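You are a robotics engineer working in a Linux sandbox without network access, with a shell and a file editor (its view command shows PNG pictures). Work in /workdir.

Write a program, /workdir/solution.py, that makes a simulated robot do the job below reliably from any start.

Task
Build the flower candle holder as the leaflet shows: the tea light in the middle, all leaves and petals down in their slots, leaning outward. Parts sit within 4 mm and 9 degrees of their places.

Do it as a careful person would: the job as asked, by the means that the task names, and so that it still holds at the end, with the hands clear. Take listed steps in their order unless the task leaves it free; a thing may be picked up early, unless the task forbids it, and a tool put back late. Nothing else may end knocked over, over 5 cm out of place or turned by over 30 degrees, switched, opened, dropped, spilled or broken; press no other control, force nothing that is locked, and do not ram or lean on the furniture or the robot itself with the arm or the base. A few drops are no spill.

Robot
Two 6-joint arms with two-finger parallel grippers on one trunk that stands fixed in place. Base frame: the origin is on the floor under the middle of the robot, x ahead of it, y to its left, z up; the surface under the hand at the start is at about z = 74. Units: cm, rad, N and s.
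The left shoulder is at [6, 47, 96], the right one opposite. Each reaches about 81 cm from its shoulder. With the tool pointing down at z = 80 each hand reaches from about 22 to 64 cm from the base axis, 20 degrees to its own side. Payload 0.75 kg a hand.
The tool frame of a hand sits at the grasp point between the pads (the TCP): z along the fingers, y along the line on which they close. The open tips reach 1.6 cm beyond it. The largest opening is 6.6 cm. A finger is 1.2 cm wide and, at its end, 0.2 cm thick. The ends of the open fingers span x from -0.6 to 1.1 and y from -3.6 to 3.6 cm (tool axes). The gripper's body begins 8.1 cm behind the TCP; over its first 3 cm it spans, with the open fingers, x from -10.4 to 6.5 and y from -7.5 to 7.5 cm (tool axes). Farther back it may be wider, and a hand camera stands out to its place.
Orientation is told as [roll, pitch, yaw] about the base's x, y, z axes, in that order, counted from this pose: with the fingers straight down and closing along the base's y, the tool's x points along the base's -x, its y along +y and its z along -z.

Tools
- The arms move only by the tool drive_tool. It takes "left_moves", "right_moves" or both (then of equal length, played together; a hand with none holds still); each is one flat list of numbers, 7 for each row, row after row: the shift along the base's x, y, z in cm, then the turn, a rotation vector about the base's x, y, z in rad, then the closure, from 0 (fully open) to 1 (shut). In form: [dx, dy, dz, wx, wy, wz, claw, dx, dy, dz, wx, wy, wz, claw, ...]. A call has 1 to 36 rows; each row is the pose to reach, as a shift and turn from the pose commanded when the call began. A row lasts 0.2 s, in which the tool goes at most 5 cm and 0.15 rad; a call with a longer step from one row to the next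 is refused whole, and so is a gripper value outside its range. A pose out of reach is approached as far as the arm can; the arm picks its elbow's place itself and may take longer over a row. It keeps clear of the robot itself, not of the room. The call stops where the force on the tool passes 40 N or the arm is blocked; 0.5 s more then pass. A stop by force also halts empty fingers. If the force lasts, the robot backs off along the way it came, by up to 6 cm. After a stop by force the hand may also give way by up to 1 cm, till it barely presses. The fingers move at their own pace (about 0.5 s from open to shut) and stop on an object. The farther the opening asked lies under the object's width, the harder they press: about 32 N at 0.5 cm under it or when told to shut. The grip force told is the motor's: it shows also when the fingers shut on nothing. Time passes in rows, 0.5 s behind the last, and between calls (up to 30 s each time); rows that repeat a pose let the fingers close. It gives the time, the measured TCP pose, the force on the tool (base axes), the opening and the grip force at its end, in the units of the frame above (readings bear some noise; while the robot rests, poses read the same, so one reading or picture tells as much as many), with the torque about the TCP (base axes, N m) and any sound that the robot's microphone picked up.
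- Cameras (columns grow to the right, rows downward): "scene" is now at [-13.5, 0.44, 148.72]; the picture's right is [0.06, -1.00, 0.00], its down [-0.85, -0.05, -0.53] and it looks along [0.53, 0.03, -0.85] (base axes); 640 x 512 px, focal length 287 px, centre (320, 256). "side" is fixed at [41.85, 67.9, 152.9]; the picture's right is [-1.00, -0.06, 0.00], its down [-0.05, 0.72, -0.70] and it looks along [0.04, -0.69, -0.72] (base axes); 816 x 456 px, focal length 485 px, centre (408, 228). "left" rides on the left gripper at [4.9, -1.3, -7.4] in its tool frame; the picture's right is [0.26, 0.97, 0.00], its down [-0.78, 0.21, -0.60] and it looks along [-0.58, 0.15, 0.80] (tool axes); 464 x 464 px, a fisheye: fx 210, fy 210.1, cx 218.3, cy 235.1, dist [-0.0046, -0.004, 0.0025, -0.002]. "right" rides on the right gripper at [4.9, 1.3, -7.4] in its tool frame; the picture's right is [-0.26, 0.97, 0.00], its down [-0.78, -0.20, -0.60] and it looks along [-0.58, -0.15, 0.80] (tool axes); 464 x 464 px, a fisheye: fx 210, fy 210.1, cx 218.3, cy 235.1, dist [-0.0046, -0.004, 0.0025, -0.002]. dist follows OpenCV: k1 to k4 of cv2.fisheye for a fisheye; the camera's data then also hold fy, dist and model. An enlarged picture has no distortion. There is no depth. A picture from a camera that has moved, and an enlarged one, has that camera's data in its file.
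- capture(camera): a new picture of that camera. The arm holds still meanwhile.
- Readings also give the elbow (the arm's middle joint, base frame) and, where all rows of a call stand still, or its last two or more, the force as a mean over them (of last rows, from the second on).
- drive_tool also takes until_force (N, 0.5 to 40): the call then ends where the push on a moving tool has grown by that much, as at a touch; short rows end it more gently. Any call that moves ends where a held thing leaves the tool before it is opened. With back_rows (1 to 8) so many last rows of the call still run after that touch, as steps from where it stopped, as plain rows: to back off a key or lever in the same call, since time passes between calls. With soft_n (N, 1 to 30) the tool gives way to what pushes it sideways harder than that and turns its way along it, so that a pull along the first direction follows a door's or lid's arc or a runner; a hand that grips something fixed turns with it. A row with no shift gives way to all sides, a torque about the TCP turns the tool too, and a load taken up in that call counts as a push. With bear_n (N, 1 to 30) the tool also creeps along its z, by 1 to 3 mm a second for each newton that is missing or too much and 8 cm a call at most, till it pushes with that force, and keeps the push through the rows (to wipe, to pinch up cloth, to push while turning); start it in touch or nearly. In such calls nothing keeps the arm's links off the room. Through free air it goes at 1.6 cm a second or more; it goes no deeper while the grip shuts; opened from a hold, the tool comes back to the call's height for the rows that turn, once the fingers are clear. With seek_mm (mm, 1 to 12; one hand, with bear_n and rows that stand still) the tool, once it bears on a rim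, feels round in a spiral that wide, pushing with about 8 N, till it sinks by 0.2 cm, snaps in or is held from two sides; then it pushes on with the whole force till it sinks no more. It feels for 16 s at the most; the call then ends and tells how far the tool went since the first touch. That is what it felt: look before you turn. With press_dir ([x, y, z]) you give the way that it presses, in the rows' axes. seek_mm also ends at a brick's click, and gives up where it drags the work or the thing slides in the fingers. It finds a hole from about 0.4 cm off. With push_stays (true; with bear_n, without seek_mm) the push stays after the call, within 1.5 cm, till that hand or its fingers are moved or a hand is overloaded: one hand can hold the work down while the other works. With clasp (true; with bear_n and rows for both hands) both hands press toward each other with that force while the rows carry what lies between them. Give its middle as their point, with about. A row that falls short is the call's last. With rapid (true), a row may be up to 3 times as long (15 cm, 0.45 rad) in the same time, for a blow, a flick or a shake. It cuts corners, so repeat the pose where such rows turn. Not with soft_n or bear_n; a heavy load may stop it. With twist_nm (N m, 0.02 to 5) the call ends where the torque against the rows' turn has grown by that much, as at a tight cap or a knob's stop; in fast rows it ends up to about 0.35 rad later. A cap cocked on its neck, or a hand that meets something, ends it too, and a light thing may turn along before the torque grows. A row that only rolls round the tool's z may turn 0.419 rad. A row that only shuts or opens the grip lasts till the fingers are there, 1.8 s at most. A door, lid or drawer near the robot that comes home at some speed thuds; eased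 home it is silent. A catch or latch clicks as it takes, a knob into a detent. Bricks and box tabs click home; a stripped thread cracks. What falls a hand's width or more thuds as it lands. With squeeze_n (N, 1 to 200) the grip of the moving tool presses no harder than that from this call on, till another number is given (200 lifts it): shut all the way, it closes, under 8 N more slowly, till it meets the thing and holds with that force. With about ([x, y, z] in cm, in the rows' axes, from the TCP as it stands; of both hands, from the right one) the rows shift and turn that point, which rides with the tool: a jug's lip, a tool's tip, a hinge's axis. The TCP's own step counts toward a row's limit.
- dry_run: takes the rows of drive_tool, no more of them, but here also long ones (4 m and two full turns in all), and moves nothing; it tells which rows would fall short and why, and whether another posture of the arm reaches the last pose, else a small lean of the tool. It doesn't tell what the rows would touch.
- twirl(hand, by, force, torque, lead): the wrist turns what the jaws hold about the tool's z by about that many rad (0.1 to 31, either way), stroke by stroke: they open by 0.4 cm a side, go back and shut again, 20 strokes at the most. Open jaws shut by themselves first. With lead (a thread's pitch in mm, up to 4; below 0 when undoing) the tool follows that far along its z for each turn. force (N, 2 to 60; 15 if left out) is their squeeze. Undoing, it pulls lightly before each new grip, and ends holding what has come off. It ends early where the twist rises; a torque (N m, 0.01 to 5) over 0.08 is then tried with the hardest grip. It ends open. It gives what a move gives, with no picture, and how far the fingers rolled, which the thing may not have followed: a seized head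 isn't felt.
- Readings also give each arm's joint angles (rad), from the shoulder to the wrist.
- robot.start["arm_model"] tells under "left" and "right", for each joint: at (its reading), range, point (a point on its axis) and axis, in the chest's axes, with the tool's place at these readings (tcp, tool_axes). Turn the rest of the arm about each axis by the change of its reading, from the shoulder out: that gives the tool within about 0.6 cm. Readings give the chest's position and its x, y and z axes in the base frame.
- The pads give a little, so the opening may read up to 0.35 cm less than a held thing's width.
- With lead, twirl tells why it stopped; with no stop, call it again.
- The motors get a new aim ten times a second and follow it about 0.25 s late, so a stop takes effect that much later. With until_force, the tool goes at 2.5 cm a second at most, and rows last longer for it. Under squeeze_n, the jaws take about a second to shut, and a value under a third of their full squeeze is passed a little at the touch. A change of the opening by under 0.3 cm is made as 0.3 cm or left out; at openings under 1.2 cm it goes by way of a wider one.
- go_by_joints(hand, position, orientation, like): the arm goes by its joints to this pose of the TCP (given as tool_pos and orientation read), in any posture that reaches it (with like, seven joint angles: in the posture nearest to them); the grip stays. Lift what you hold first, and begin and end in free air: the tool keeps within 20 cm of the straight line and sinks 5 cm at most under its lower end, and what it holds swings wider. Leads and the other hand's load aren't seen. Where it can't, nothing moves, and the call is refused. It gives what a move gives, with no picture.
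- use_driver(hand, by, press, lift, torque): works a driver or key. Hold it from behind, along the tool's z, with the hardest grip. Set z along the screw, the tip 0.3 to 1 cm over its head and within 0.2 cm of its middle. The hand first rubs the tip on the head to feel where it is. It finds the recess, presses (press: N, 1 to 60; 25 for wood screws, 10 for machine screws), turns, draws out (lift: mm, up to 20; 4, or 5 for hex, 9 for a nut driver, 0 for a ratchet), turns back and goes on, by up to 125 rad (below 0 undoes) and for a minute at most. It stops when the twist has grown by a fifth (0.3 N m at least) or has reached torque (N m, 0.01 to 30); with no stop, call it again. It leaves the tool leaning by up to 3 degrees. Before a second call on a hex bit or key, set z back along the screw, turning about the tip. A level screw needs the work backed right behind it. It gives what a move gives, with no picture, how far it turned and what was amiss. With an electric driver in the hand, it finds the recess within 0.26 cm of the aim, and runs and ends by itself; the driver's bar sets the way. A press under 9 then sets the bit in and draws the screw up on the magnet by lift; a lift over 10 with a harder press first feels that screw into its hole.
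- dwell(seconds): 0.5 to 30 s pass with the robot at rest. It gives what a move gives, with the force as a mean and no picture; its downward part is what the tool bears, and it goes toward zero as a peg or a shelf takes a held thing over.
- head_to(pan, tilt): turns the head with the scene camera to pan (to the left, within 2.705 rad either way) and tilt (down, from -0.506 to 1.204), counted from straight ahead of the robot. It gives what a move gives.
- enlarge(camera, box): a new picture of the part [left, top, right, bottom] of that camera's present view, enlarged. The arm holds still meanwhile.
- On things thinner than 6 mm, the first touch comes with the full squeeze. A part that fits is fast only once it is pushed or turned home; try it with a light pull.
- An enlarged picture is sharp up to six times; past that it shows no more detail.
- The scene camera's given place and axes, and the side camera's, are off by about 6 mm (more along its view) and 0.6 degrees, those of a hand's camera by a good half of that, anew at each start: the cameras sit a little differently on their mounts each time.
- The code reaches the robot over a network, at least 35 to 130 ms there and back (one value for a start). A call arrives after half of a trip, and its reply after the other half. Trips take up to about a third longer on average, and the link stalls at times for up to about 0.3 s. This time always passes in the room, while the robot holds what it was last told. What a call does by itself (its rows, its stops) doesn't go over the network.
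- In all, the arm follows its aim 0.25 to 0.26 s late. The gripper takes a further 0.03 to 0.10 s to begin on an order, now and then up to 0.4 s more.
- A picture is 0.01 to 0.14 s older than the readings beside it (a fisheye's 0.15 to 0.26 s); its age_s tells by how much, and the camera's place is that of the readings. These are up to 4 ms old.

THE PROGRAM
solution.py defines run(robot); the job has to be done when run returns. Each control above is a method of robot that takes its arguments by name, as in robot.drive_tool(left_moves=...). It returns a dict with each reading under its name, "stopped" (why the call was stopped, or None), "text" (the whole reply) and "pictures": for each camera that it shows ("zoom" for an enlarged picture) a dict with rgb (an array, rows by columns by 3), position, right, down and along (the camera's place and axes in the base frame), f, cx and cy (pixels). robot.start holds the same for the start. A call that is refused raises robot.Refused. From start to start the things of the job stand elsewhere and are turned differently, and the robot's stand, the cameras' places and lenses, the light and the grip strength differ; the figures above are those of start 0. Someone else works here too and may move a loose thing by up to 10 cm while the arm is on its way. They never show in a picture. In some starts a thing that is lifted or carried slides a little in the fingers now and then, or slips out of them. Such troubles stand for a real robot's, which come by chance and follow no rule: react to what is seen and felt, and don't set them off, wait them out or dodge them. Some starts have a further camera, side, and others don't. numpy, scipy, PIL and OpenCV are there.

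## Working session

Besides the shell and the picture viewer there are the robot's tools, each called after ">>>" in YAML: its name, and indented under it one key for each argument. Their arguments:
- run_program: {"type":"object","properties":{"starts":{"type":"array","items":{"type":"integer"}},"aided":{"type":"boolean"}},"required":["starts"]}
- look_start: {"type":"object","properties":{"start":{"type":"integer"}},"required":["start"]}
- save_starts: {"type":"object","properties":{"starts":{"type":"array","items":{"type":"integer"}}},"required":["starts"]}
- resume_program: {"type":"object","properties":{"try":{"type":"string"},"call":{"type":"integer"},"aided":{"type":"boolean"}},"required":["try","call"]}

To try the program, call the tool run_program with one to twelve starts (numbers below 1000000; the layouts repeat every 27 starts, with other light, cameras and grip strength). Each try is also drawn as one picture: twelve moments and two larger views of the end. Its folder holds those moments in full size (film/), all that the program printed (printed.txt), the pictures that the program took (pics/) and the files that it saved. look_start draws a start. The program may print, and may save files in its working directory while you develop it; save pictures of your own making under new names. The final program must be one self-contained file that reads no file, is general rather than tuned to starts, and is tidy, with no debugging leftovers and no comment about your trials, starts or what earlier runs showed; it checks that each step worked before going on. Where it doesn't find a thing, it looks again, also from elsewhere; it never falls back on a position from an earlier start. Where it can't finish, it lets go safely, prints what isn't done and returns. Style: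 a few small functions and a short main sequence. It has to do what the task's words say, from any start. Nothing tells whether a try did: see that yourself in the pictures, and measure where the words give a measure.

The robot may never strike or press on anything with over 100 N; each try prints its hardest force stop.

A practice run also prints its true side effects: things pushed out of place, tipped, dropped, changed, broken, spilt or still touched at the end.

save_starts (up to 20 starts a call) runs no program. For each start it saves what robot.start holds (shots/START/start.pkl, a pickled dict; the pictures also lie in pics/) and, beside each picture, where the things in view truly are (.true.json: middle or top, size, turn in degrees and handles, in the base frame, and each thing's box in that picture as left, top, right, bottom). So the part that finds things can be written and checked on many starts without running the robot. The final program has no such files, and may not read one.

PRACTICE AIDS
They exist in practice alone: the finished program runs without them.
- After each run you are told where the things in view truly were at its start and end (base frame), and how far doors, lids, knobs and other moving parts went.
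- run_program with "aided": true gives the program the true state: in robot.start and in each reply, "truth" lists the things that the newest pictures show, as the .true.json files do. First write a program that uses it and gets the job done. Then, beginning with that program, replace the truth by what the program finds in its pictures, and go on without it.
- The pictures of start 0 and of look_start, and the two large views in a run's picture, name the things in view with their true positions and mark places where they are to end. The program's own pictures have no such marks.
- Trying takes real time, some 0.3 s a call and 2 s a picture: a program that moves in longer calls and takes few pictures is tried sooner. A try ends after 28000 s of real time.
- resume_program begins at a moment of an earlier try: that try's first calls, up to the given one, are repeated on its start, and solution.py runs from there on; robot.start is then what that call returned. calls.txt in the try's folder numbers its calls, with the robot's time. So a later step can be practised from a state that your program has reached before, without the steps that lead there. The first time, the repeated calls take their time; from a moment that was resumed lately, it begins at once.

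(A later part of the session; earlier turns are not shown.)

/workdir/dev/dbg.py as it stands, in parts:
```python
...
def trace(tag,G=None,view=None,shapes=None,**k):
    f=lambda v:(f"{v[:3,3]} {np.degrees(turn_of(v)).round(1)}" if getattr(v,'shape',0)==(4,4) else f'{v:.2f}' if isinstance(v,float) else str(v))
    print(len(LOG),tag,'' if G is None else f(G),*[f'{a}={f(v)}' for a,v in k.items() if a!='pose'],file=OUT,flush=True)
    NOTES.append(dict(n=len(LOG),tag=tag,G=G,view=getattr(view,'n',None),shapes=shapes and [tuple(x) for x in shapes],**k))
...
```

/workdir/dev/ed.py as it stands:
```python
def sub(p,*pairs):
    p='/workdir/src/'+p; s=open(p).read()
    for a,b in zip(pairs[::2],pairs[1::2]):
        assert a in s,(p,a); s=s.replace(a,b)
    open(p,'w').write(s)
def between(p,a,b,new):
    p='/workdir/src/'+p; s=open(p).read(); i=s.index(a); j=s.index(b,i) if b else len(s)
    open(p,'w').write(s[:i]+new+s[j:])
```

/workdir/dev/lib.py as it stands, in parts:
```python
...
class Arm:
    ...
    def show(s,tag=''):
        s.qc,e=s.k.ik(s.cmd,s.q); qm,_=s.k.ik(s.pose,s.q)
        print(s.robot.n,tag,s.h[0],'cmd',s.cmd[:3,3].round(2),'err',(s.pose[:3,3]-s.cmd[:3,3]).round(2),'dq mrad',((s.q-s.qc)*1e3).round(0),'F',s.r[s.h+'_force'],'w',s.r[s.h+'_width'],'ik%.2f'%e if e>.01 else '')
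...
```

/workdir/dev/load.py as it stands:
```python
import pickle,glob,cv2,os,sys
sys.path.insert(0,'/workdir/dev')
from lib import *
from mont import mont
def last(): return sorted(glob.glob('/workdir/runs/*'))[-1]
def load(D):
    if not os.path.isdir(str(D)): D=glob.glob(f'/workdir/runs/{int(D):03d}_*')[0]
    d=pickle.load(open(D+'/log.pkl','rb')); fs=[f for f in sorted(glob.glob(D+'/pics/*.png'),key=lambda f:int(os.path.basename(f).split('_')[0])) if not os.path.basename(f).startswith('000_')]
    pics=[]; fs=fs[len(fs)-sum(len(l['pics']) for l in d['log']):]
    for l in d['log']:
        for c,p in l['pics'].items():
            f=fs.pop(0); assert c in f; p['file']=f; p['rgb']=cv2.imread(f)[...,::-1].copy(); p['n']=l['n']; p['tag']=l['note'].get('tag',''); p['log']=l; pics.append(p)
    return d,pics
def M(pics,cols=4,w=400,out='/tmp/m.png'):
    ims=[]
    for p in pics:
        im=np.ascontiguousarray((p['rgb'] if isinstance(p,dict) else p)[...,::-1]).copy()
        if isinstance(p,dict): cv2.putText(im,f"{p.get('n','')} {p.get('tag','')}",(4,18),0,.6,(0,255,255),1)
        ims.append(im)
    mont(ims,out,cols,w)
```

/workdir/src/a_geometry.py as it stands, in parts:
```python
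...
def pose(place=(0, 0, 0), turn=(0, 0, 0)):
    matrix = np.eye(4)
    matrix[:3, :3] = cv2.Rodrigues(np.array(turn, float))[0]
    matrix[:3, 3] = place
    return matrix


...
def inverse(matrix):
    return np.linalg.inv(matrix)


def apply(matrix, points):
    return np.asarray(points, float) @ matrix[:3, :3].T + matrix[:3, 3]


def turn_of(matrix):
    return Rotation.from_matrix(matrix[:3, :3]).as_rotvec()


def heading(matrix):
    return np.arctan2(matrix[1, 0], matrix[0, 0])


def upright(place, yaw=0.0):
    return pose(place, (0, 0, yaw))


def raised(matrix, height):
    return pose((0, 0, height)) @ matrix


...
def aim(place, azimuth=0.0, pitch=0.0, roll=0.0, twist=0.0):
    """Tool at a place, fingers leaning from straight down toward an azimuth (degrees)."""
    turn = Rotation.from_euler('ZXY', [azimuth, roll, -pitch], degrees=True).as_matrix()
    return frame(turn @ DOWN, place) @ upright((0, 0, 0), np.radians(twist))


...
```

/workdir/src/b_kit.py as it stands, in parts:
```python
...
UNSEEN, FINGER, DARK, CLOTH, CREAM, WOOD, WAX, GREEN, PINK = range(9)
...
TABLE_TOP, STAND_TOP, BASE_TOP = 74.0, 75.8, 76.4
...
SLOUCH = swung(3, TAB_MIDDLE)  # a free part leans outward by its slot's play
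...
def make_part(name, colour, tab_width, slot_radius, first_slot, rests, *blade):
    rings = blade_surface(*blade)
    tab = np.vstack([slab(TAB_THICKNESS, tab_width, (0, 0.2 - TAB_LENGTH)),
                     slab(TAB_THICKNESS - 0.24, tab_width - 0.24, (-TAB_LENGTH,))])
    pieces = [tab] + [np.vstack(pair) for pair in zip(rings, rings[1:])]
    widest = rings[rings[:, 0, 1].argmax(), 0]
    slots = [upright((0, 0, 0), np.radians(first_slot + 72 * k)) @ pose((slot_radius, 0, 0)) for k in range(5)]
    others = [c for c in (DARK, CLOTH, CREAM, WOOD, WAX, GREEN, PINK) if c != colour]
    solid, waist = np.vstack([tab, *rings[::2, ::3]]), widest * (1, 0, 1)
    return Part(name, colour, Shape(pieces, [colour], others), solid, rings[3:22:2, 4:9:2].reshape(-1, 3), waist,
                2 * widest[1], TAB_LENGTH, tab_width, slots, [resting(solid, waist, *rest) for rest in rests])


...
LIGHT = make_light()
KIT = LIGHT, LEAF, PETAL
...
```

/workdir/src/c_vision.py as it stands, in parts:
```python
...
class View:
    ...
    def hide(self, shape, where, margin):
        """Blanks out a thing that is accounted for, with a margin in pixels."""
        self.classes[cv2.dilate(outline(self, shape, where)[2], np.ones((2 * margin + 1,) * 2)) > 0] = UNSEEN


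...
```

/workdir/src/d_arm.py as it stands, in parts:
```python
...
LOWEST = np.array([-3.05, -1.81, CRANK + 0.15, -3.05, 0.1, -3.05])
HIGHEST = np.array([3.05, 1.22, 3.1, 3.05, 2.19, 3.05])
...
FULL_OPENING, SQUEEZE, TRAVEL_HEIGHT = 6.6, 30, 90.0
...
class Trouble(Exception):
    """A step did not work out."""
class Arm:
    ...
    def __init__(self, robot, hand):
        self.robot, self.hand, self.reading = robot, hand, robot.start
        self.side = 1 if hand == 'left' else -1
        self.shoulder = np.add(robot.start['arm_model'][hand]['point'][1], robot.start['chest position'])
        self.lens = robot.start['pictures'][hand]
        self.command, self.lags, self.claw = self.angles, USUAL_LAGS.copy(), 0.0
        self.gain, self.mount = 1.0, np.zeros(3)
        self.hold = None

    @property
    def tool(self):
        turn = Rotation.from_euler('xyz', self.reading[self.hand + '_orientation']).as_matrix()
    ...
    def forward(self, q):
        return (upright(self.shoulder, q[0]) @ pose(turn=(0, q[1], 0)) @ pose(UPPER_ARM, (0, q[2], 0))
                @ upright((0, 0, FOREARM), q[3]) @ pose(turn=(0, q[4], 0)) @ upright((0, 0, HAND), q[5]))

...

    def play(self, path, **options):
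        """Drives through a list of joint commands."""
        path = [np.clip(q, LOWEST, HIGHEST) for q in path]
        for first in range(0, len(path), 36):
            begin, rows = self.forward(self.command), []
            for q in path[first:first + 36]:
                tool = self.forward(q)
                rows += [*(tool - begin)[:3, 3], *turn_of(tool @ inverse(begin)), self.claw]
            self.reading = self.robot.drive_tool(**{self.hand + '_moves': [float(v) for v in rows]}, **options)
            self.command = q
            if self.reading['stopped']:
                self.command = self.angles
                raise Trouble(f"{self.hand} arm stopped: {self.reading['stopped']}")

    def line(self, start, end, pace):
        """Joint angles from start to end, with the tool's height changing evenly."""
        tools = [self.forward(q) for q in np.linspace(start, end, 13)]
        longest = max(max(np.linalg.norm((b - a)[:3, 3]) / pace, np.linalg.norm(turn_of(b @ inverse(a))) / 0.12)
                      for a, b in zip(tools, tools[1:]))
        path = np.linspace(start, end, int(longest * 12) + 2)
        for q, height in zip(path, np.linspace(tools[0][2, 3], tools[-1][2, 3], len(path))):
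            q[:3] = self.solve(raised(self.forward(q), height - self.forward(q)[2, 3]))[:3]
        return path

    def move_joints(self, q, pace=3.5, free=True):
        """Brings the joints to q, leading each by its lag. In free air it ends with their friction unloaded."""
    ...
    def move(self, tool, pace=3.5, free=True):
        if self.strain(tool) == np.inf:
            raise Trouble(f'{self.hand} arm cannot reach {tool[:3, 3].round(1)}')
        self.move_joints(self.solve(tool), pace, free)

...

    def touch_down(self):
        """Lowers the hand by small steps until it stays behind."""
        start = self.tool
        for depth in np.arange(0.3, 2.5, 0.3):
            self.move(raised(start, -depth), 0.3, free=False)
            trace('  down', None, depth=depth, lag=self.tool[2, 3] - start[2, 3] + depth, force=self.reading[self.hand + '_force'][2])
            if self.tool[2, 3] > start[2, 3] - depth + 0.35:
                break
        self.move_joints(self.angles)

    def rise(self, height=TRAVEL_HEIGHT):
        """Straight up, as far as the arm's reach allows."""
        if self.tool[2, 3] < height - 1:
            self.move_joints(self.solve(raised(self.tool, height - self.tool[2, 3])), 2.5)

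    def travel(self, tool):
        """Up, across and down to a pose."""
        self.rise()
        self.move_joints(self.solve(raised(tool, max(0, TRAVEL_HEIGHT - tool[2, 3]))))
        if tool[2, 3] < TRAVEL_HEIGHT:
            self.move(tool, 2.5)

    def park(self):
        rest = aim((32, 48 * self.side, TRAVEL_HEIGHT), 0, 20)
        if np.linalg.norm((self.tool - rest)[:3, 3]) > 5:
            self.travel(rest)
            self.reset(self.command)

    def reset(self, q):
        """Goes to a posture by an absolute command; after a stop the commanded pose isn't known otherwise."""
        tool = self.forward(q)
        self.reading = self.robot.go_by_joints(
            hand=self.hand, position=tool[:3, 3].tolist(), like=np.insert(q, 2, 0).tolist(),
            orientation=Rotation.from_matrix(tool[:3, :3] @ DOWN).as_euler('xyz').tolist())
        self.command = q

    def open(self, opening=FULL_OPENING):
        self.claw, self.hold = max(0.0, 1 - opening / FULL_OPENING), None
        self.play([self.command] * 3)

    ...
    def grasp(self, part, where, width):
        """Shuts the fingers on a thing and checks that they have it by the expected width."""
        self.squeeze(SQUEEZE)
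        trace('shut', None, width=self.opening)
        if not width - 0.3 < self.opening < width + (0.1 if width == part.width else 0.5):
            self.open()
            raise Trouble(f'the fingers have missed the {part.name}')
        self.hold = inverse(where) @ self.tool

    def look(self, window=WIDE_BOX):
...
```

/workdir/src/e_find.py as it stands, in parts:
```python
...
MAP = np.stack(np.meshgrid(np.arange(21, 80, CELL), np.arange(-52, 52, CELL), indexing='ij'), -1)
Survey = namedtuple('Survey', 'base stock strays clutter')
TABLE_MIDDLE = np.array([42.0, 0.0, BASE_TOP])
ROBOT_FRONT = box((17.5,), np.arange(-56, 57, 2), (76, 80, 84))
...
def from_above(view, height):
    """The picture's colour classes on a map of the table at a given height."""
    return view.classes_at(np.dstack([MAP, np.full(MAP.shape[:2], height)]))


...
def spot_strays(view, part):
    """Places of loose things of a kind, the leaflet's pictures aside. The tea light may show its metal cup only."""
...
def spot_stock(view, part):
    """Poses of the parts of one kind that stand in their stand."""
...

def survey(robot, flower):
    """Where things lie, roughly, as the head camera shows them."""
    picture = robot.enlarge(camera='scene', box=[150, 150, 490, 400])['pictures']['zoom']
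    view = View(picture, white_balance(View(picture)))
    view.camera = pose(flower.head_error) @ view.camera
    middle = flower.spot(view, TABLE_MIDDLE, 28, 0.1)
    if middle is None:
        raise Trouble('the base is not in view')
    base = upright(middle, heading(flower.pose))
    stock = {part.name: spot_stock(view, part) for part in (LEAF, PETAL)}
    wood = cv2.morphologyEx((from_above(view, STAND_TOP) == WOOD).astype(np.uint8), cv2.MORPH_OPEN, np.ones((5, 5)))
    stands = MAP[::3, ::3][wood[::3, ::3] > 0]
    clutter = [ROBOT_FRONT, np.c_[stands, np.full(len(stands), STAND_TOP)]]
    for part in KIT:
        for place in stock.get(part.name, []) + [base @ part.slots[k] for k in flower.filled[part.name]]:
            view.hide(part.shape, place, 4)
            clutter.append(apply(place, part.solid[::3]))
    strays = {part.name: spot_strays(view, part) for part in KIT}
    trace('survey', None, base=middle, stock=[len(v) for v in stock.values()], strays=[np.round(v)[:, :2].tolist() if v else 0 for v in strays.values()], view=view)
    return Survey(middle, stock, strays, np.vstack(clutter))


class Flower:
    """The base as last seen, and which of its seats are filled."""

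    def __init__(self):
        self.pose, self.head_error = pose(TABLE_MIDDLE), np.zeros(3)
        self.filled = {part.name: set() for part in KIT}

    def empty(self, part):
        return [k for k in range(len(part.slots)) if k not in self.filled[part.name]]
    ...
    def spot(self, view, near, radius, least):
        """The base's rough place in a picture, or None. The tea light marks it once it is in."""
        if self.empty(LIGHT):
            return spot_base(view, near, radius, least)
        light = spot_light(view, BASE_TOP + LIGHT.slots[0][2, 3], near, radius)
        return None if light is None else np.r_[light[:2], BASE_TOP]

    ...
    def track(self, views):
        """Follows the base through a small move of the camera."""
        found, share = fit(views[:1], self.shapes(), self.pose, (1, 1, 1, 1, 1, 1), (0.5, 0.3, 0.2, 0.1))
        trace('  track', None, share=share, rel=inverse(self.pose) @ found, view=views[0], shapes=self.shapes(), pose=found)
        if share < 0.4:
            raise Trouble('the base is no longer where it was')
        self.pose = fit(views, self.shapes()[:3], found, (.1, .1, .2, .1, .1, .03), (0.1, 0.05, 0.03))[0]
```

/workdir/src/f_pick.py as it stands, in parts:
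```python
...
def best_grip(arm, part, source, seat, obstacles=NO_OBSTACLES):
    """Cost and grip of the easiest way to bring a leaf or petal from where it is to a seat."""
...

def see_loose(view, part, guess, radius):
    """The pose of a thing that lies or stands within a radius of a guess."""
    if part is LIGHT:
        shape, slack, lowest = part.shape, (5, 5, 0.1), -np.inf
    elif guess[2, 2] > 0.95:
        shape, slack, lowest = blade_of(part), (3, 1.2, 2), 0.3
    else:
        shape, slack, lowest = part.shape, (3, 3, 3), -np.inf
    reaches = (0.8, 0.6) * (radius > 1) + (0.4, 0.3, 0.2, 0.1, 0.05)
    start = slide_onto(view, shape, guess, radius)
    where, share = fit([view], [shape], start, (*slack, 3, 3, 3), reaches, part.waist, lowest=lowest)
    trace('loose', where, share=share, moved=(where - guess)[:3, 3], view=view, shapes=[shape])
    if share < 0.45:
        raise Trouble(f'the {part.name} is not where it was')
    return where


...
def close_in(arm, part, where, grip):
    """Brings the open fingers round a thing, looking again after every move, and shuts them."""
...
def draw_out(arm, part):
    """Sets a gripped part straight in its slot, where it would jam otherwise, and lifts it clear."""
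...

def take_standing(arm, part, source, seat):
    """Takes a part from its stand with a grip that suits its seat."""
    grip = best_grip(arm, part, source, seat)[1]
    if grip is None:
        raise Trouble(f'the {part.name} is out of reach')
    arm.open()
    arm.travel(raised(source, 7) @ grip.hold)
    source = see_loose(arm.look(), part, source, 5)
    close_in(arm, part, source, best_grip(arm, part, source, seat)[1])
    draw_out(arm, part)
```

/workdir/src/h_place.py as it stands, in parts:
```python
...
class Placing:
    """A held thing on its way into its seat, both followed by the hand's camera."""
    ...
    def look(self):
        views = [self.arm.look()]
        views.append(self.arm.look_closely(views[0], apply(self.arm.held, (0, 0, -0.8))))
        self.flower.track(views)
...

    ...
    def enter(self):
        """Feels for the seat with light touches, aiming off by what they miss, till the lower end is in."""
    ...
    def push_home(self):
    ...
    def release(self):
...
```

```bash
cd /workdir; cat src/h_place.py src/i_stray.py src/z_main.py; cat dev/dbg.py dev/e_stray.py dev/todo.py
```

```text
# ---------------------------------------------------------------- putting things in

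class Placing:
    """A held thing on its way into its seat, both followed by the hand's camera."""

    def __init__(self, arm, flower, part, number):
        self.arm, self.flower, self.part, self.slot = arm, flower, part, part.slots[number]
        if part is LIGHT:
            self.slot = upright(self.slot[:3, 3], np.radians(bearing(arm, flower.pose[:3, 3])) - heading(flower.pose))
        arm.travel(raised(flower.level @ self.slot, part.depth + 5) @ arm.hold)
        view = arm.look()
        arm.hold = inverse(see_held(part, arm.held, [view])) @ arm.tool
        view.hide(part.shape, arm.held, 1)
        flower.find(view, 4)

    @property
    def offset(self):
        """The held thing's pose relative to its seat."""
        return inverse(self.flower.pose @ self.slot) @ self.arm.held

    def look(self):
        views = [self.arm.look()]
        views.append(self.arm.look_closely(views[0], apply(self.arm.held, (0, 0, -0.8))))
        self.flower.track(views)
        lowest = 0.1 - (inverse(self.flower.pose) @ self.arm.held)[2, 3]
        self.arm.hold = inverse(see_held(self.part, self.arm.held, views, lowest)) @ self.arm.tool
        trace('OFFSET', self.offset, end=apply(self.offset, (0, 0, -self.part.depth - self.slot[2, 3])))

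    def go(self, place, pace, free=True):
        """Brings the thing to a place relative to its seat.

        The wrist's true tilt is not quite the read one, so the base looks tilted while the arm's shifts stay level.
        """
        goal = self.flower.pose @ self.slot @ pose(place)
        shift = (goal - self.arm.held)[:3, 3]
        drift = pose(np.cross(np.cross(self.flower.pose[:3, 2], (0, 0, 1)), shift))
        self.flower.pose = drift @ self.flower.pose
        self.arm.move(drift @ goal @ self.arm.hold, pace, free)

    def lower_end(self):
        """Looks where the thing's lower end is, from the middle of the seat's mouth."""
        self.look()
        return apply(self.offset, (0, 0, -self.part.depth))

    def enter(self):
        """Feels for the seat with light touches, aiming off by what they miss, till the lower end is in."""
        depth, lead = self.part.depth, np.array([0.03, 0.0])
        self.go((*lead, depth + 1.5), 1)
        self.look()
        for _ in range(8):
            self.go((*lead, depth + 0.7), 0.5)
            self.look()
            self.go((*lead, depth - 0.45), 0.3, free=False)
            end = self.lower_end()
            lead = (lead - 0.5 * end[:2]).clip(-0.25, 0.25)
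            if end[2] > -0.3 and np.hypot(*end[:2]) < 0.16:
                trace('wiggle')
                self.arm.lean(0.6)
                self.arm.wiggle()
                end = self.lower_end()
            if end[2] < -0.3:
                return
            trace('miss')
            self.arm.move(raised(self.arm.tool, 0.6), 0.5)
        raise Trouble(f'the {self.part.name} does not go in')

    def push_home(self):
        for force in (1, 2.5, 4, 6):
            trace('push', None, force=force)
            self.go((0, 0, 0), 0.3, free=False)
            self.arm.lean(force)
            if force > 2:
                self.arm.wiggle()
            self.look()
            if self.offset[2, 3] < 0.12:
                return

    def release(self):
        self.arm.move_joints(self.arm.angles)
        self.arm.open(self.part.width + 1.2)
        self.arm.move(self.arm.tool @ pose((0, 0, -4)), 1)
        view = self.arm.look()
        self.flower.track([view])
        seat = self.flower.pose @ self.slot
        trace('SEATED', inverse(seat) @ see_loose(view, self.part, seat @ SLOUCH, 0.5) @ inverse(SLOUCH))

# ---------------------------------------------------------------- things that lie loose

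LAYING_SQUEEZE = 10


def lowest_point(part, where):
    return apply(where, part.solid)[:, 2].min()


def see_lying(view, part, near):
    """The pose of a loose thing, from among all the ways in which it may lie near a place."""
    def cover(where):
        return np.sum(template_of(view, part.shape, where) * np.isin(view.classes, part.shape.inside))

    starts = [upright((*near[:2], floor), yaw) @ rest for rest in part.rests
              for floor, yaw in zip(itertools.cycle((TABLE_TOP, BASE_TOP)), np.radians(range(0, 360, 10)))]
    if part is LIGHT:
        starts = [start for start in starts if apply(inverse(start), view.camera[:3, 3])[2] > 2]
    starts = sorted((slide_onto(view, part.shape, start, 4) for start in starts), key=cover, reverse=True)
    slack = (10, 10, 0.1 if part is LIGHT else 10, 2, 2, 2)
    fits = [fit([view], [part.shape], start, slack, (.8, .6, .4, .3, .2, .1, .05), part.waist) for start in starts[:12]]
    where, share = max(fits, key=lambda found: found[1] + cover(found[0]) / max(1, cover(starts[0]))
                       + 0.2 * min(0, lowest_point(part, found[0]) - TABLE_TOP + 0.5))
    trace('lying', where, share=share, tilt=np.degrees(np.arccos(where[2, 2])), roll=np.degrees(np.arcsin(where[2, 1])), low=lowest_point(part, where), view=view, shapes=[part.shape])
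    if share < 0.55:
        raise Trouble(f'the {part.name} is not clearly seen')
    return where


def look_for(arm, part, near, obstacles):
    """Looks at a place from above, and from other sides if the thing doesn't show clearly."""
    tools = [aim(near, bearing(arm, near) + turn, pitch) @ pose((0, 0, -7))
             for turn in range(-150, 151, 30) for pitch in (8, 16, 26, 36)]
    costs = np.array([arm.strain(tool) + crowding(tool, FULL_OPENING, obstacles) + 10 * (1 + tool[2, 2])
                      + 0.2 * abs(arm.solve(tool)[5]) for tool in tools])
    arm.open()
    for _ in range(3):
        if costs.min() == np.inf:
            break
        tool = tools[costs.argmin()]
        arm.travel(tool)
        try:
            return see_lying(arm.look(), part, near)
        except Trouble:
            costs += [3 * (1 + other[:3, 0] @ tool[:3, 0]) for other in tools]
    raise Trouble(f'no {part.name} at {near[:2].round()}')


def lies_ready(part, where):
    """Whether a thing lies the way from which it can be taken to be put in."""
    return where[2, :3] @ part.rests[0][2, :3] > np.cos(np.radians(22))


def lean_of(tool):
    """How far the fingers lean from straight down toward x, in degrees."""
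    return (np.degrees(np.arctan2(tool[0, 2], -tool[2, 2])) + 110) % 360 - 110


def fetching_grips(part):
    """Grips across a thing's waist or tab from all round, rated by how well it shows and can be laid down."""
    pinches = [(part.waist, part.width, roll) for roll in (0, -8, 8)]
    pinches += [(TAB_MIDDLE, part.tab, roll) for roll in (0, -12, 12, -24, 24) if part is not LIGHT]
    grips = []
    for (point, width, roll), pitch, twist in itertools.product(pinches, range(-180, 180, 8), (0, np.pi)):
        hold = aim(point, 0, pitch) @ pose(turn=(np.radians(roll), 0, 0)) @ pose(turn=(0, 0, twist)) @ pose(-PAD)
        lean, hidden = lean_of(part.rests[0] @ hold) * np.cos(twist), -apply(inverse(hold), part.waist)[0]
        grips.append(Grip(roll ** 2 / 200 + max(0, hidden) + max(0, -lean - 30, lean - 50) / 10, hold, width))
    return grips


def fetch(arm, part, where, obstacles):
    """Picks a lying thing up in whatever way is easiest."""
    def extra(grip):
        tool = where @ grip.hold
        cost = arm.strain_near(tool) + 4 * (1 + tool[2, 2]) if tool[2, 2] < -0.6 else np.inf
        return cost if cost == np.inf else cost + crowding(tool, grip.width + 1.6, obstacles, lowest_point(part, where))

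    cost, grip = cheapest(fetching_grips(part), extra)
    if grip is None:
        raise Trouble(f'the {part.name} is out of reach')
    trace('fetch', None, cost=cost, width=grip.width, lean=lean_of(part.rests[0] @ grip.hold), slope=np.degrees(np.arccos(-(where @ grip.hold)[2, 2])), roll=np.degrees(np.arcsin(grip.hold[1, 2])), flip=grip.hold[1, 1] < 0)
    arm.move(raised(where, 7) @ grip.hold)
    arm.open(grip.width + 2)
    close_in(arm, part, where, grip)
    if grip.width == part.tab:  # the pads set a tab square
        arm.hold = aim(TAB_MIDDLE, 0, lean_of(grip.hold), 0, 180 * (grip.hold[1, 1] < 0)) @ pose(-PAD)
    arm.move(raised(arm.tool, 4), 1)


def laying_path(part, rest, hold):
    """Tool poses that lay a held thing down in a way of resting, at the origin.

    If the hand can't lean that far, the thing's end is drawn over the table so that it swings between the pads.
    """
    way, pinch, where, tools = np.sign(lean_of(rest @ hold)), apply(hold, PAD), rest, []
    while len(tools) < 20:
        for swing in range(0, 240, 3):
            tool = where @ swung(way * swing, pinch) @ hold
            if apply(tool, box(*BODY))[:, 2].min() > 2.5 and abs(lean_of(tool)) < 72:
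                break
        tools.insert(0, pose((way * 0.5 * len(tools), 0, 0)) @ tool)
        if swing == 0:
            break
        turned = swung(way * 8, (0, 0, 0)) @ where
        edge = part.solid[apply(turned, part.solid)[:, 2].argmin()]
        where = pose(apply(where, edge) * (1, 1, 0) - apply(turned, edge)) @ turned
    return tools


def free_place(arm, tools, obstacles):
    """A pose on the table about which the arm can take some tool poses with ease."""
    def remoteness(spot):
        gap = np.linalg.norm((obstacles - spot)[:, :2], axis=1).min()
        return (max(0, 13 - gap) + 0.3 * max(0, abs(np.linalg.norm((spot - arm.shoulder)[:2]) - 38) - 6)
                + 0.05 * np.linalg.norm(spot - arm.tool[:3, 3]))

    def cost(place):
        strain = sum(arm.strain_near(place @ tool) for tool in tools) + remoteness(place[:3, 3]) / 4
        return strain if strain == np.inf else strain + sum(crowding(place @ tool, 5, obstacles, 0) for tool in tools)

    spots = sorted(box(range(28, 47, 3), range(-44, 45, 4), (TABLE_TOP,)), key=remoteness)[:10]
    return min((upright(spot, yaw) for spot in spots for yaw in np.radians(range(0, 360, 15))), key=cost)


def lay_down(arm, part, obstacles):
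    """Lays the held thing on a free part of the table: ready to be taken or, failing that, ready to be turned."""
    path, again = laying_path(part, part.rests[0], arm.hold), (10 if part is LIGHT else -28)
    if len(path) > 10:
        path, again = laying_path(part, part.rests[1], arm.hold), -35
    place = free_place(arm, [path[0], path[len(path) // 2], path[-1], aim((0, 0, 2.5), 0, again)], obstacles)
    trace('lay', place, lean=lean_of(part.rests[0] @ arm.hold), steps=len(path), first=lean_of(path[0]), last=lean_of(path[-1]), again=again)
    arm.travel(raised(place, 1.5) @ path[0])
    if len(path) > 1:
        arm.squeeze(LAYING_SQUEEZE)
    for tool in path[1:]:
        arm.move(raised(place, 0.8) @ tool, 0.7, free=False)
        trace('  laying', None, width=arm.opening, force=arm.reading[arm.hand + '_force'][2], z=(arm.tool - place @ tool)[2, 3], snap=snap(arm))
    arm.touch_down()
    trace('  laid', None, z=(arm.tool - place @ path[-1])[2, 3], snap=snap(arm))
    arm.open(arm.opening + 1.5)
    arm.move(raised(arm.tool, 4), 1)
    return place

# ---------------------------------------------------------------- the job

def choose(arm, part, sources, flower):
    """The next part to take, front row first, and the slot that leaves the easiest moves for all."""
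    numbers = flower.empty(part)
    costs = np.array([[min(99, best_grip(arm, part, source, flower.level @ part.slots[k])[0]) for k in numbers]
                      for source in sources])
    row, column = min(zip(*linear_sum_assignment(costs)), key=lambda pair: sources[pair[0]][0, 3])
    trace('=====', None, part=part.name, cost=costs[row, column], number=numbers[column])
    return sources[row], numbers[column]


def add_part(robot, arms, flower, part):
    left, right = arms
    arm = left if part.hand == 'left' else right
    for each in arms:
        each.park()
    scene = survey(robot, flower)
    if scene.base is None:
        raise Trouble('the base is not in view')
    if np.linalg.norm((scene.base - flower.pose[:3, 3])[:2]) > 3:
        flower.pose = upright(scene.base, heading(flower.pose))
    if arm.hold is None:
        if part is LIGHT:
            if scene.light is None:
                raise Trouble('the tea light is not in view')
            flower.next = 0
            take_light(arm, scene)
        else:
            if not scene.parts[part.name]:
                LOST.append(part.name)
                raise Trouble(f'no {part.name} in view')
            source, flower.next = choose(arm, part, scene.parts[part.name], flower)
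            take_part(arm, part, source, flower.level @ part.slots[flower.next])
    if part is LIGHT and max(np.linalg.norm((scene.base - each.shoulder)[:2]) for each in arms) > WORKING_REACH + 1.5:
        left.park()
        drag_base(right, arms, flower, scene)
        return
    placing = Placing(arm, flower, part, flower.next)
    placing.enter()
    placing.push_home()
    flower.filled[part.name].add(flower.next)
    placing.release()

LOST=[]
def run(robot):
    arms = Arm(robot, 'left'), Arm(robot, 'right')
    flower = Flower()
    robot.head_to(pan=0, tilt=0.9)
    for arm in arms:
        arm.calibrate()
        arm.park()
    troubles = 0
    for part in KIT:
        while flower.empty(part) and troubles < 8 and part.name not in LOST:
            try:
                add_part(robot, arms, flower, part)
            except Trouble as trouble:
                troubles += 1
                trace('TROUBLE', None, why=str(trouble)[:90])
                for arm in arms:
                    if arm.hold is not None and arm.opening < part.width - 0.6:
                        arm.open()
    for arm in arms:
        arm.park()

import pickle, time, traceback
np.set_printoptions(precision=2,suppress=True,linewidth=200)
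OUT=open('trace.txt','w'); LOG=[]; NOTES=[]; PIC=[0]
class Spy:
    def __init__(s,robot):
        s.r=robot; s.start=dict(robot.start); s.Refused=robot.Refused
        if 'arm_model' not in s.start or 'left' not in s.start.get('pictures',{}):
            s.start.update(robot.dwell(seconds=.5)); s.start['chest position']=[0,0,96.]
            s.start['arm_model']={h:dict(point=[0,[6,47*k,0]]) for h,k in(('left',1),('right',-1))}
            s.start['pictures']={h:dict(f=210,cx=218.3,cy=235.1) for h in('left','right')}
    def __getattr__(s,name):
        def f(**k):
            r=getattr(s.r,name)(**k)
            LOG.append(dict(n=len(LOG)+1,call=name,args=k,reply={a:b for a,b in r.items() if a!='pictures'},pics={c:{a:b for a,b in p.items() if a!='rgb'} for c,p in r['pictures'].items()},note={}))
            odd=[a for a in r if 'reach' in a or 'short' in a]
            if odd or r.get('stopped'): print(len(LOG),'!!',odd,r.get('stopped'))
            return r
        return f
_vi=View.__init__
def _init(s,picture,gain=1.0,mount=(0,0,0)):
    _vi(s,picture,gain,mount); s.n=len(LOG)
    if LOG: LOG[-1]['note'].update(gain=gain,mount=mount)
View.__init__=_init
_pl=Arm.play
def _play(s,path,*a,**k):
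    q0=s.angles
    try: _pl(s,path,*a,**k)
    finally: LOG[-1]['note'].update(hand=s.hand,cmd=s.command.copy(),q=s.angles,q0=q0,tool=s.tool)
Arm.play=_play
def trace(tag,G=None,view=None,shapes=None,**k):
    f=lambda v:(f"{v[:3,3]} {np.degrees(turn_of(v)).round(1)}" if getattr(v,'shape',0)==(4,4) else f'{v:.2f}' if isinstance(v,float) else str(v))
    print(len(LOG),tag,'' if G is None else f(G),*[f'{a}={f(v)}' for a,v in k.items() if a!='pose'],file=OUT,flush=True)
    NOTES.append(dict(n=len(LOG),tag=tag,G=G,view=getattr(view,'n',None),shapes=shapes and [tuple(x) for x in shapes],**k))
SNAP=globals().get('SNAP',0)
def snap(arm,half=45):
    if not SNAP: return
    trace('snap',None,view=arm.look([80,100,360,380]))
_run=run
def run(robot):
    try: _run(Spy(robot))
    except Exception: print(''.join(l for l in traceback.format_exc().splitlines(True) if '^^' not in l)[-600:])
    finally:
        print('calls',len(LOG),'pictures',sum(len(l['pics']) for l in LOG),'clock',[l['reply'].get('clock') for l in LOG if 'clock' in l['reply']][-1:],'cpu',round(time.process_time()))
        pickle.dump(dict(start={a:b for a,b in robot.start.items() if a!='pictures'},log=LOG,notes=NOTES),open('log.pkl','wb'))
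def run(robot):
    left, right = arms = Arm(robot, 'left'), Arm(robot, 'right')
    flower = Flower()
    for arm in arms:
        arm.calibrate(); arm.park()
    for part,index in TODO:
      scene = survey(robot, flower)
      near=min(scene.strays[part.name],key=lambda p:np.hypot(*(p[:2]-index))); arm=left if near[1]>-3 else right
      others=[p+circle(2.5,0,8) for v in scene.strays.values() for p in v if p is not near]
      obstacles=np.vstack([scene.clutter,scene.base+circle(BASE_RADIUS,0)]+others)
      try:
        trace('=====',None,part=part.name,near=near)
        where=look_for(arm,part,near,obstacles)
        fetch(arm,part,where,obstacles)
        place=lay_down(arm,part,obstacles)
        where=look_for(arm,part,place[:3,3]+(0,0,1.4),obstacles)
        print(part.name,'ready',lies_ready(part,where),round(np.degrees(np.arccos(where[2,2]))),(where@pose(part.waist)-place)[:3,3])
        if lies_ready(part,where) and part is not LIGHT:
            cost,grip=best_grip(arm,part,where,where,obstacles); trace('direct',None,cost=cost)
            arm.move(raised(where,7)@grip.hold); close_in(arm,part,where,grip); arm.move(raised(arm.tool,3),1)
            v=arm.look(); arm.hold=inverse(see_held(part,arm.held,[v]))@arm.tool
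            arm.travel(aim((72,-45,90) if arm is right else (60,45,90),0,40)); arm.open()
      except Trouble as t:
        trace('TROUBLE',None,why=str(t)); print(t); arm.open()
      arm.park()
SNAP=1;TODO=[(LEAF,(25,20)),(LEAF,(38,40)),(LEAF,(28,43)),(LEAF,(31,29))]
```

```bash
cd /workdir; ls runs | tail -30 | tr '\n' ' '; ls runs/030*; grep -n "down\|laid" runs/030*/trace.txt | head -40; cat dev/core.py dev/summ.py dev/ed.py
```

```text
017_start2 018_start4 019_start0 020_start0 020_start1 020_start2 020_start3 021_start0 021_start2 022_start0 022_start1 022_start2 022_start3 023_start0 023_start1 023_start5 024_start10 024_start11 024_start4 024_start5 024_start6 024_start7 024_start8 024_start9 025_start1 026_start0 027_start5 028_start0 029_start0 030_start0 calls.txt
film
film.png
log.pkl
pics
printed.txt
solution.py
trace.txt
27:46   down  depth=0.30 lag=0.09 force=6.00
28:47   down  depth=0.60 lag=0.38 force=13.70
30:49   laid  z=0.48 snap=None
62:103   down  depth=0.30 lag=0.00 force=3.20
63:104   down  depth=0.60 lag=0.19 force=6.40
64:105   down  depth=0.90 lag=0.46 force=13.80
66:107   laid  z=0.44 snap=None
87:152   down  depth=0.30 lag=-0.10 force=2.80
88:153   down  depth=0.60 lag=-0.07 force=4.30
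89:154   down  depth=0.90 lag=0.04 force=11.10
90:155   down  depth=1.20 lag=0.31 force=25.90
91:156   down  depth=1.50 lag=0.51 force=27.70
93:158   laid  z=0.40 snap=None
113:201   down  depth=0.30 lag=-0.08 force=1.80
114:202   down  depth=0.60 lag=0.12 force=10.80
115:203   down  depth=0.90 lag=0.34 force=21.50
116:204   down  depth=1.20 lag=0.61 force=30.40
118:206   laid  z=0.78 snap=None
import load as LD, pickle, glob, sys, os, time
for f in sorted(glob.glob('/workdir/src/[a-z]_*.py')): exec(compile(open(f).read(),f,'exec'))
np.set_printoptions(precision=3,suppress=True,linewidth=170)
M=LD.M
PAL=np.array([[255,0,0],[0,0,0],[90,90,90],[0,0,255],[255,255,255],[160,80,0],[255,255,0],[0,200,0],[255,0,200]],np.uint8)
def draw(view,items,k=2,reach=.1):
    im=cv2.resize(np.clip(view.rgb,0,255).astype(np.uint8),None,fx=k,fy=k)
    for shapes,G in items:
        for sh in shapes:
            X,n,_=outline(view,sh,G)
            for u in view.project(apply(G,X)): cv2.circle(im,tuple(((u+.5)*k-.5).round().astype(int)),1,(255,0,0),-1)
            X,n,e,_=match_edges(view,sh,G,reach)
            for u in e: cv2.circle(im,tuple(((u+.5)*k-.5).round().astype(int)),1,(0,255,255),-1)
    return im
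def pe(G): return f"{G[:3,3].round(3)} {np.degrees(turn_of(G)).round(1)}"
def trial(no):
    d,P=LD.load(no); V={}
    for p in P:
        if 'gain' in p['log']['note']: V[p['n']]=p
    class Views(dict):
        def __missing__(s,n): p=V[n]; s[n]=View(p,p['log']['note']['gain'],p['log']['note']['mount']); s[n].raw=p; return s[n]
    return d,Views()
def trace(*a,**k): pass
# summ.py RUN : one line per start
import glob,sys,re
for R in sys.argv[1:]:
  for D in sorted(glob.glob(f'/workdir/runs/{int(R):03d}_*')):
    L=open(D+'/trace.txt').read().splitlines(); cur=''
    for l in L:
        if len(l.split())<2 or not l[0].isdigit(): continue
        n,tag=l.split()[:2]
        if tag=='=====': cur+=' |'+n+l.split('part=')[1][0].upper()
        elif tag=='wiggle': cur+='w'
        elif tag=='push': cur+='p'
        elif tag=='miss': cur+='m'
        elif tag=='jam': cur+='J'
        elif tag=='drag': cur+='D'
        elif tag=='OFFSET': cur+='.'
        elif tag=='SEATED': cur+='S'
        elif tag=='TROUBLE': cur+=f' <{n} {l.split("why=")[-1]}> '
    print(D.split('/')[-1],cur.replace('...p.S','+').replace('...p.p.S','+2'))
def sub(p,*pairs):
    p='/workdir/src/'+p; s=open(p).read()
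    for a,b in zip(pairs[::2],pairs[1::2]):
        assert a in s,(p,a); s=s.replace(a,b)
    open(p,'w').write(s)
def between(p,a,b,new):
    p='/workdir/src/'+p; s=open(p).read(); i=s.index(a); j=s.index(b,i) if b else len(s)
    open(p,'w').write(s[:i]+new+s[j:])
```

```bash
cd /workdir/dev; cp -r ../src /tmp/src_030; cat > /tmp/e1.py <<'EOF'
from ed import *
between('d_arm.py','    def play(self','    def line(self','''    def rows_for(self, a, b, pace):
        """How many rows the way from one posture to another takes."""
        a, b = self.forward(a), self.forward(b)
        return max(np.linalg.norm((b - a)[:3, 3]) / pace, np.linalg.norm(turn_of(b @ inverse(a))) / 0.12)

    def play(self, path, **options):
        """Drives through a list of joint commands, with further ones between those that lie far apart."""
        path = [self.command] + [np.clip(q, LOWEST, HIGHEST) for q in path]
        path = [q for a, b in zip(path, path[1:]) for q in np.linspace(a, b, int(self.rows_for(a, b, 4) / 1.1) + 2)[1:]]
        for first in range(0, len(path), 36):
            begin, rows = self.forward(self.command), []
            for q in path[first:first + 36]:
                tool = self.forward(q)
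                rows += [*(tool - begin)[:3, 3], *turn_of(tool @ inverse(begin)), self.claw]
            self.reading = self.robot.drive_tool(**{self.hand + '_moves': [float(v) for v in rows]}, **options)
            self.command = q
            if self.reading['stopped']:
                self.command = self.angles
                raise Trouble(f"{self.hand} arm stopped: {self.reading['stopped']}")

''')
between('d_arm.py','        tools = [self.forward(q) for q in np.linspace(start, end, 13)]','            q[:3] =','''        marks = np.linspace(start, end, 13)
        path = np.linspace(start, end, int(12 * max(self.rows_for(a, b, pace) for a, b in zip(marks, marks[1:]))) + 2)
        for q, height in zip(path, np.linspace(self.forward(start)[2, 3], self.forward(end)[2, 3], len(path))):
''')
between('d_arm.py','    def touch_down','    def rise','''    def touch_down(self):
        """Lowers the hand by small steps until it stays behind or meets a push."""
        start, push = self.tool, np.inf
        for depth in np.arange(0.25, 2.5, 0.25):
            self.move(raised(start, -depth), 0.3, free=False)
            before, push = push, self.reading[self.hand + '_force'][2]
            trace('  down', None, depth=depth, lag=self.tool[2, 3] - start[2, 3] + depth, force=push)
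            if self.tool[2, 3] > start[2, 3] - depth + 0.3 or push > before + 5:
                break
        self.move_joints(self.angles)

''')
between('d_arm.py','    def park','    def reset','''    def park(self):
        self.travel(aim((32, 48 * self.side, TRAVEL_HEIGHT), 0, 20))
        self.reset(self.command)

''')
sub('d_arm.py',"        self.hold = None\n\n    @property\n    def tool","        self.part, self.hold, self.gripped = None, None, 0.0\n\n    @property\n    def tool",
"self.claw, self.hold = max(0.0, 1 - opening / FULL_OPENING), None","self.claw, self.part = max(0.0, 1 - opening / FULL_OPENING), None",
"        self.hold = inverse(where) @ self.tool\n","        self.part, self.hold, self.gripped = part, inverse(where) @ self.tool, self.opening\n")

between('e_find.py','def survey(','class Flower','''def survey(view, flower):
    """Where things lie, roughly, as a picture of the whole table shows them; None if the base doesn't show."""
    middle = flower.spot(view, TABLE_MIDDLE, 28, 0.1)
    if middle is None:
        return None
    base = upright(middle, heading(flower.pose))
    stock = {part.name: spot_stock(view, part) if part is not LIGHT else [] for part in KIT}
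    wood = cv2.morphologyEx((from_above(view, STAND_TOP) == WOOD).astype(np.uint8), cv2.MORPH_OPEN, np.ones((5, 5)))
    stands = MAP[::3, ::3][wood[::3, ::3] > 0]
    clutter = [ROBOT_FRONT, np.c_[stands, np.full(len(stands), STAND_TOP)]]
    for part in KIT:
        for place in stock[part.name] + [base @ part.slots[k] for k in flower.filled[part.name]]:
            view.hide(part.shape, place, 4)
            clutter.append(apply(place, part.solid[::3]))
    strays = {part.name: spot_strays(view, part) for part in KIT}
    trace('survey', None, base=middle, stock=[len(v) for v in stock.values()], strays=[np.round(v)[:, :2].tolist() if v else 0 for v in strays.values()], view=view)
    return Survey(middle, stock, strays, np.vstack(clutter))


''')
EOF
python /tmp/e1.py 2>&1 || (cp /tmp/e1.py ./_e1.py; python _e1.py; rm _e1.py); grep -c rows_for ../src/d_arm.py; cat e_view.py; ls ../runs/030*/pics | head -5; cat load.py
```

```text
Traceback (most recent call last):
  File "/tmp/e1.py", line 1, in <module>
    from ed import *
ModuleNotFoundError: No module named 'ed'
3
def run(robot):
    left, right = arms = Arm(robot, 'left'), Arm(robot, 'right')
    flower = Flower()
    truth=robot.capture(camera='scene')['truth']
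    truth=truth['things'] if isinstance(truth,dict) else truth
    for arm in arms:
        arm.calibrate(); arm.park()
    scene = survey(robot, flower)
    for arm in arms:
        for t in truth:
            if not ('clay' in t['name'] or 'light' in t['name']) or (t['centre'][1]>-3)!=(arm is left): continue
            c=np.array(t['centre'])
            for pitch in (8,30):
                opts=[aim(c,bearing(arm,c)+a,pitch)@pose((0,0,-8)) for a in (0,30,-30,60,-60,90,-90)]
                tool=min(opts,key=lambda T:arm.strain(T)+max(0,28-(T@pose((0,0,-12)))[0,3]))
                if arm.strain(tool)==np.inf: continue
                arm.travel(tool) if pitch==8 else arm.move(tool)
                v=arm.look(); trace('view',None,view=v,truth=t,pitch=pitch)
        arm.park()
260_scene.json
260_scene.png
264_zoom.json
264_zoom.png
269_zoom.json
import pickle,glob,cv2,os,sys
sys.path.insert(0,'/workdir/dev')
from lib import *
from mont import mont
def last(): return sorted(glob.glob('/workdir/runs/*'))[-1]
def load(D):
    if not os.path.isdir(str(D)): D=glob.glob(f'/workdir/runs/{int(D):03d}_*')[0]
    d=pickle.load(open(D+'/log.pkl','rb')); fs=[f for f in sorted(glob.glob(D+'/pics/*.png'),key=lambda f:int(os.path.basename(f).split('_')[0])) if not os.path.basename(f).startswith('000_')]
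    pics=[]; fs=fs[len(fs)-sum(len(l['pics']) for l in d['log']):]
    for l in d['log']:
        for c,p in l['pics'].items():
            f=fs.pop(0); assert c in f; p['file']=f; p['rgb']=cv2.imread(f)[...,::-1].copy(); p['n']=l['n']; p['tag']=l['note'].get('tag',''); p['log']=l; pics.append(p)
    return d,pics
def M(pics,cols=4,w=400,out='/tmp/m.png'):
    ims=[]
    for p in pics:
        im=np.ascontiguousarray((p['rgb'] if isinstance(p,dict) else p)[...,::-1]).copy()
        if isinstance(p,dict): cv2.putText(im,f"{p.get('n','')} {p.get('tag','')}",(4,18),0,.6,(0,255,255),1)
        ims.append(im)
    mont(ims,out,cols,w)
```

View /workdir/start0/pics/000_left.png

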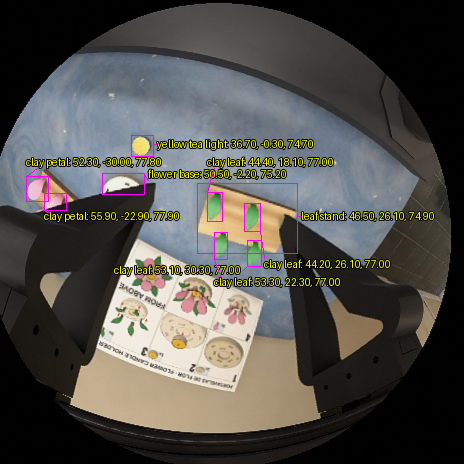

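```bash
cd /workdir/dev; cat > _e.py <<'EOF'
from ed import *
# taking
between('f_pick.py','def take_standing',None,'''def take_blade(arm, part, where, seat, obstacles):
    """Takes a leaf or petal that stands in a slot, or lies ready, with a grip that suits its seat."""
    grip = best_grip(arm, part, where, seat, obstacles)[1]
    if grip is None:
        raise Trouble(f'the {part.name} is out of reach')
    arm.open()
    arm.travel(raised(where, 7) @ grip.hold)
    where = see_loose(arm.look(), part, where, 5)
    arm.open(part.width + 1.8)
    close_in(arm, part, where, best_grip(arm, part, where, seat, obstacles)[1])
    if stands(where):
        draw_out(arm, part)
    else:
        arm.move(raised(arm.tool, 4), 1)
''')
sub('f_pick.py','elif guess[2, 2] > 0.95:','elif stands(guess):',
'def see_loose(','''def stands(where):
    return where[2, 2] > 0.95


def see_loose(''')
sub('i_stray.py','''for rest in part.rests
''','''for rest in rests
''','''    starts = [upright((*near''','''    rests = part.rests + [pose(-part.waist * (1, 1, 0))] * (part is not LIGHT)
    starts = [upright((*near''',
'''    return where[2, :3] @ part.rests[0][2, :3] > np.cos(np.radians(22))''','''    return stands(where) or where[2, :3] @ part.rests[0][2, :3] > np.cos(np.radians(22))''')
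between('h_place.py','    def release(self)',None,'''    def release(self):
        """Lets go, backs off and checks that the thing sits in its seat."""
        arm, part = self.arm, self.part
        arm.move_joints(arm.angles)
        arm.open(part.width + 1.2)
        arm.move(arm.tool @ pose((0, 0, -4)), 1)
        view = arm.look()
        self.flower.track([view])
        seat = self.flower.pose @ self.slot
        off = inverse(seat) @ see_loose(view, part, seat @ SLOUCH, 0.5)
        trace('SEATED', off @ inverse(SLOUCH))
        if np.linalg.norm(off[:3, 3]) > 0.35 or off[2, 2] < np.cos(np.radians(8)):
            raise Trouble(f'the {part.name} is not quite in')
        self.flower.filled[part.name].add(self.number)


def put_in(arm, flower, part, number):
    placing = Placing(arm, flower, part, number)
    placing.enter()
    try:
        placing.push_home()
    finally:
        placing.release()
''')
sub('h_place.py','self.arm, self.flower, self.part, self.slot = arm, flower, part, part.slots[number]','self.arm, self.flower, self.part, self.number, self.slot = arm, flower, part, number, part.slots[number]')
EOF
python _e.py; grep -h SEATED ../runs/02[0-4]*/trace.txt | python -c "
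import sys,re,numpy as np
R=np.array([[float(x) for x in re.findall(r'-?\d+\.\d*',l)] for l in sys.stdin])
np.set_printoptions(precision=2,suppress=True)
print(len(R)); print(np.percentile(R,[0,2,10,50,90,98,100],axis=0)); print(np.sort(np.linalg.norm(R[:,:3],axis=1))[-10:])
"; grep -h -B6 SEATED ../runs/024*/trace.txt | grep -A6 OFFSET | head -30; python summ.py 24
```

```text
103
[[-0.11 -0.1  -0.23 -1.3  -1.2  -0.8 ]
 [-0.09 -0.08 -0.2  -0.9  -0.89 -0.7 ]
 [-0.06 -0.05 -0.13 -0.5  -0.18 -0.4 ]
 [ 0.   -0.01 -0.02  0.    0.2  -0.1 ]
 [ 0.15  0.03  0.05  0.2   0.6   0.28]
 [ 0.25  0.04  0.07  0.6   1.    0.7 ]
 [ 0.29  0.1   0.1   2.    1.2   0.7 ]]
[0.21 0.21 0.22 0.22 0.26 0.27 0.28 0.29 0.36 0.37]
66 OFFSET [-0.06 -0.03  0.04] [ 0.4 -0.1 -0.1] end=[-0.05 -0.02 -1.61]
70   track  share=1.00 rel=[ 0.08 -0.23  0.05] [-0.1 -0.1 -0. ]
70 light [32.66  0.48 77.57] [ -2.9  -3.8 -54.3] share=0.87 moved=[-0.01  0.01 -0.04]
70 SEATED [-0.01 -0.   -0.04] [-0.7 -1.2  0. ]
--
108 push  force=1
112   track  share=1.00 rel=[ 0.07  0.05 -0.01] [0.1 0.  0.1]
--
112 OFFSET [ 0.03 -0.01 -0.03] [-0.2  1.   0.2] end=[ 0.   -0.01 -1.33]
116   track  share=0.97 rel=[ 0.14 -0.16  0.07] [-0.  0. -0.]
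117 stand [32.52 -4.01 76.79] [  2.2   0.6 -91.3] share=0.96 moved=[-0.05  0.05  0.05]
117 SEATED [-0.04 -0.05  0.05] [-0.3  0.2 -0.1]
--
150 push  force=1
154   track  share=0.98 rel=[ 0.04  0.05 -0.02] [ 0.3 -0.1  0.1]
--
154 OFFSET [ 0.04  0.03 -0.01] [-0.5  0.8 -0.7] end=[ 0.02  0.02 -1.31]
158   track  share=0.95 rel=[ 0.09 -0.25 -0.01] [ 0.  -0.2 -0. ]
159 stand [27.99 -0.48 76.28] [   7.4   -1.5 -163.4] share=0.96 moved=[ 0.01 -0.02  0.02]
159 SEATED [-0.    0.02  0.02] [ 0.2 -0.1  0.1]
--
193 push  force=1
197   track  share=0.98 rel=[-0.01 -0.02 -0.01] [0.  0.  0.1]
--
197 OFFSET [ 0.   -0.01  0.02] [-0.2  0.4 -0. ] end=[-0.01 -0.01 -1.28]
201   track  share=0.96 rel=[ 0.1  -0.16 -0.07] [ 0.3  0.5 -0. ]
202 stand [30.32  4.88 76.12] [ -7.4   1.6 123. ] share=0.96 moved=[ 0.05  0.04 -0.02]
202 SEATED [ 0.   -0.06 -0.02] [-0.4  0.4 -0.2]
--
236 push  force=1
024_start10 D <46 left arm stopped: stopped in row 20 (left hand): the held thing left the tool; the command>  <50 the tea light is not in view>  <51 the tea light is not in view>  <52 the tea light is not in view>  <53 the tea light is not in view>  <54 the tea light is not in view>  <55 the tea light is not in view>  <56 the tea light is not in view> 
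024_start11 D+ |74L...m..p.S |121L+ |163L+ |207L+ |249L+ |291P+ |331P+ |371P+ |410P+ |448P+
024_start4 D...m..p.S |79L+ |117L+ |155L+ |195L...w.p.S |237L+ |276P+ |318P...w.p.S |364P...w.p.S |408P...w.p.S |452P...w.p.S
024_start5 D...m..p.S |77L...w.p.S |119L+ |157L+ |199L+ |237L+ |275P...m..m..m..w.p.S |342P...w.p.S |388P+ |430P+ |472P...m..p.S
024_start6 D...w.p.S |75L...m..p.S |124L+ |164L+ |204L...w.p.S |248L+ |288P...w.p.S |334P+ |376P+ |416P...w.p.S |460P+
024_start7 D...m..p.S |82L+ |122L+ |164L...w.p.S |209L+ |249L+ |287P...w.p.S |332P+ |372P+ |414P+ |452P+
024_start8  <18 the tea light is not where it was> D+ |81L+ |119L+ |159L+ |199L+ |241L...w.p.S |283P+ |323P+ |365P+2 |410P+ |452P+
024_start9 D...w.p.p.p.p.S |93L+ |135L+ |173L+ |213L+ |251L+ |289P <306 right arm cannot reach [31.8 -5.3 84.6]>  <315 right arm cannot reach [31.8 -5.2 84.6]> . <327 right arm cannot reach [31.8 -5.2 83.9]>  <336 right arm cannot reach [31.8 -5.2 84.6]>  <345 right arm cannot reach [31.8 -5.2 84.6]>  <354 right arm cannot reach [31.8 -5.2 84.6]>  <363 right arm cannot reach [31.9 -5.2 84.6]>  <372 right arm cannot reach [31.9 -5.2 84.6]> 
```

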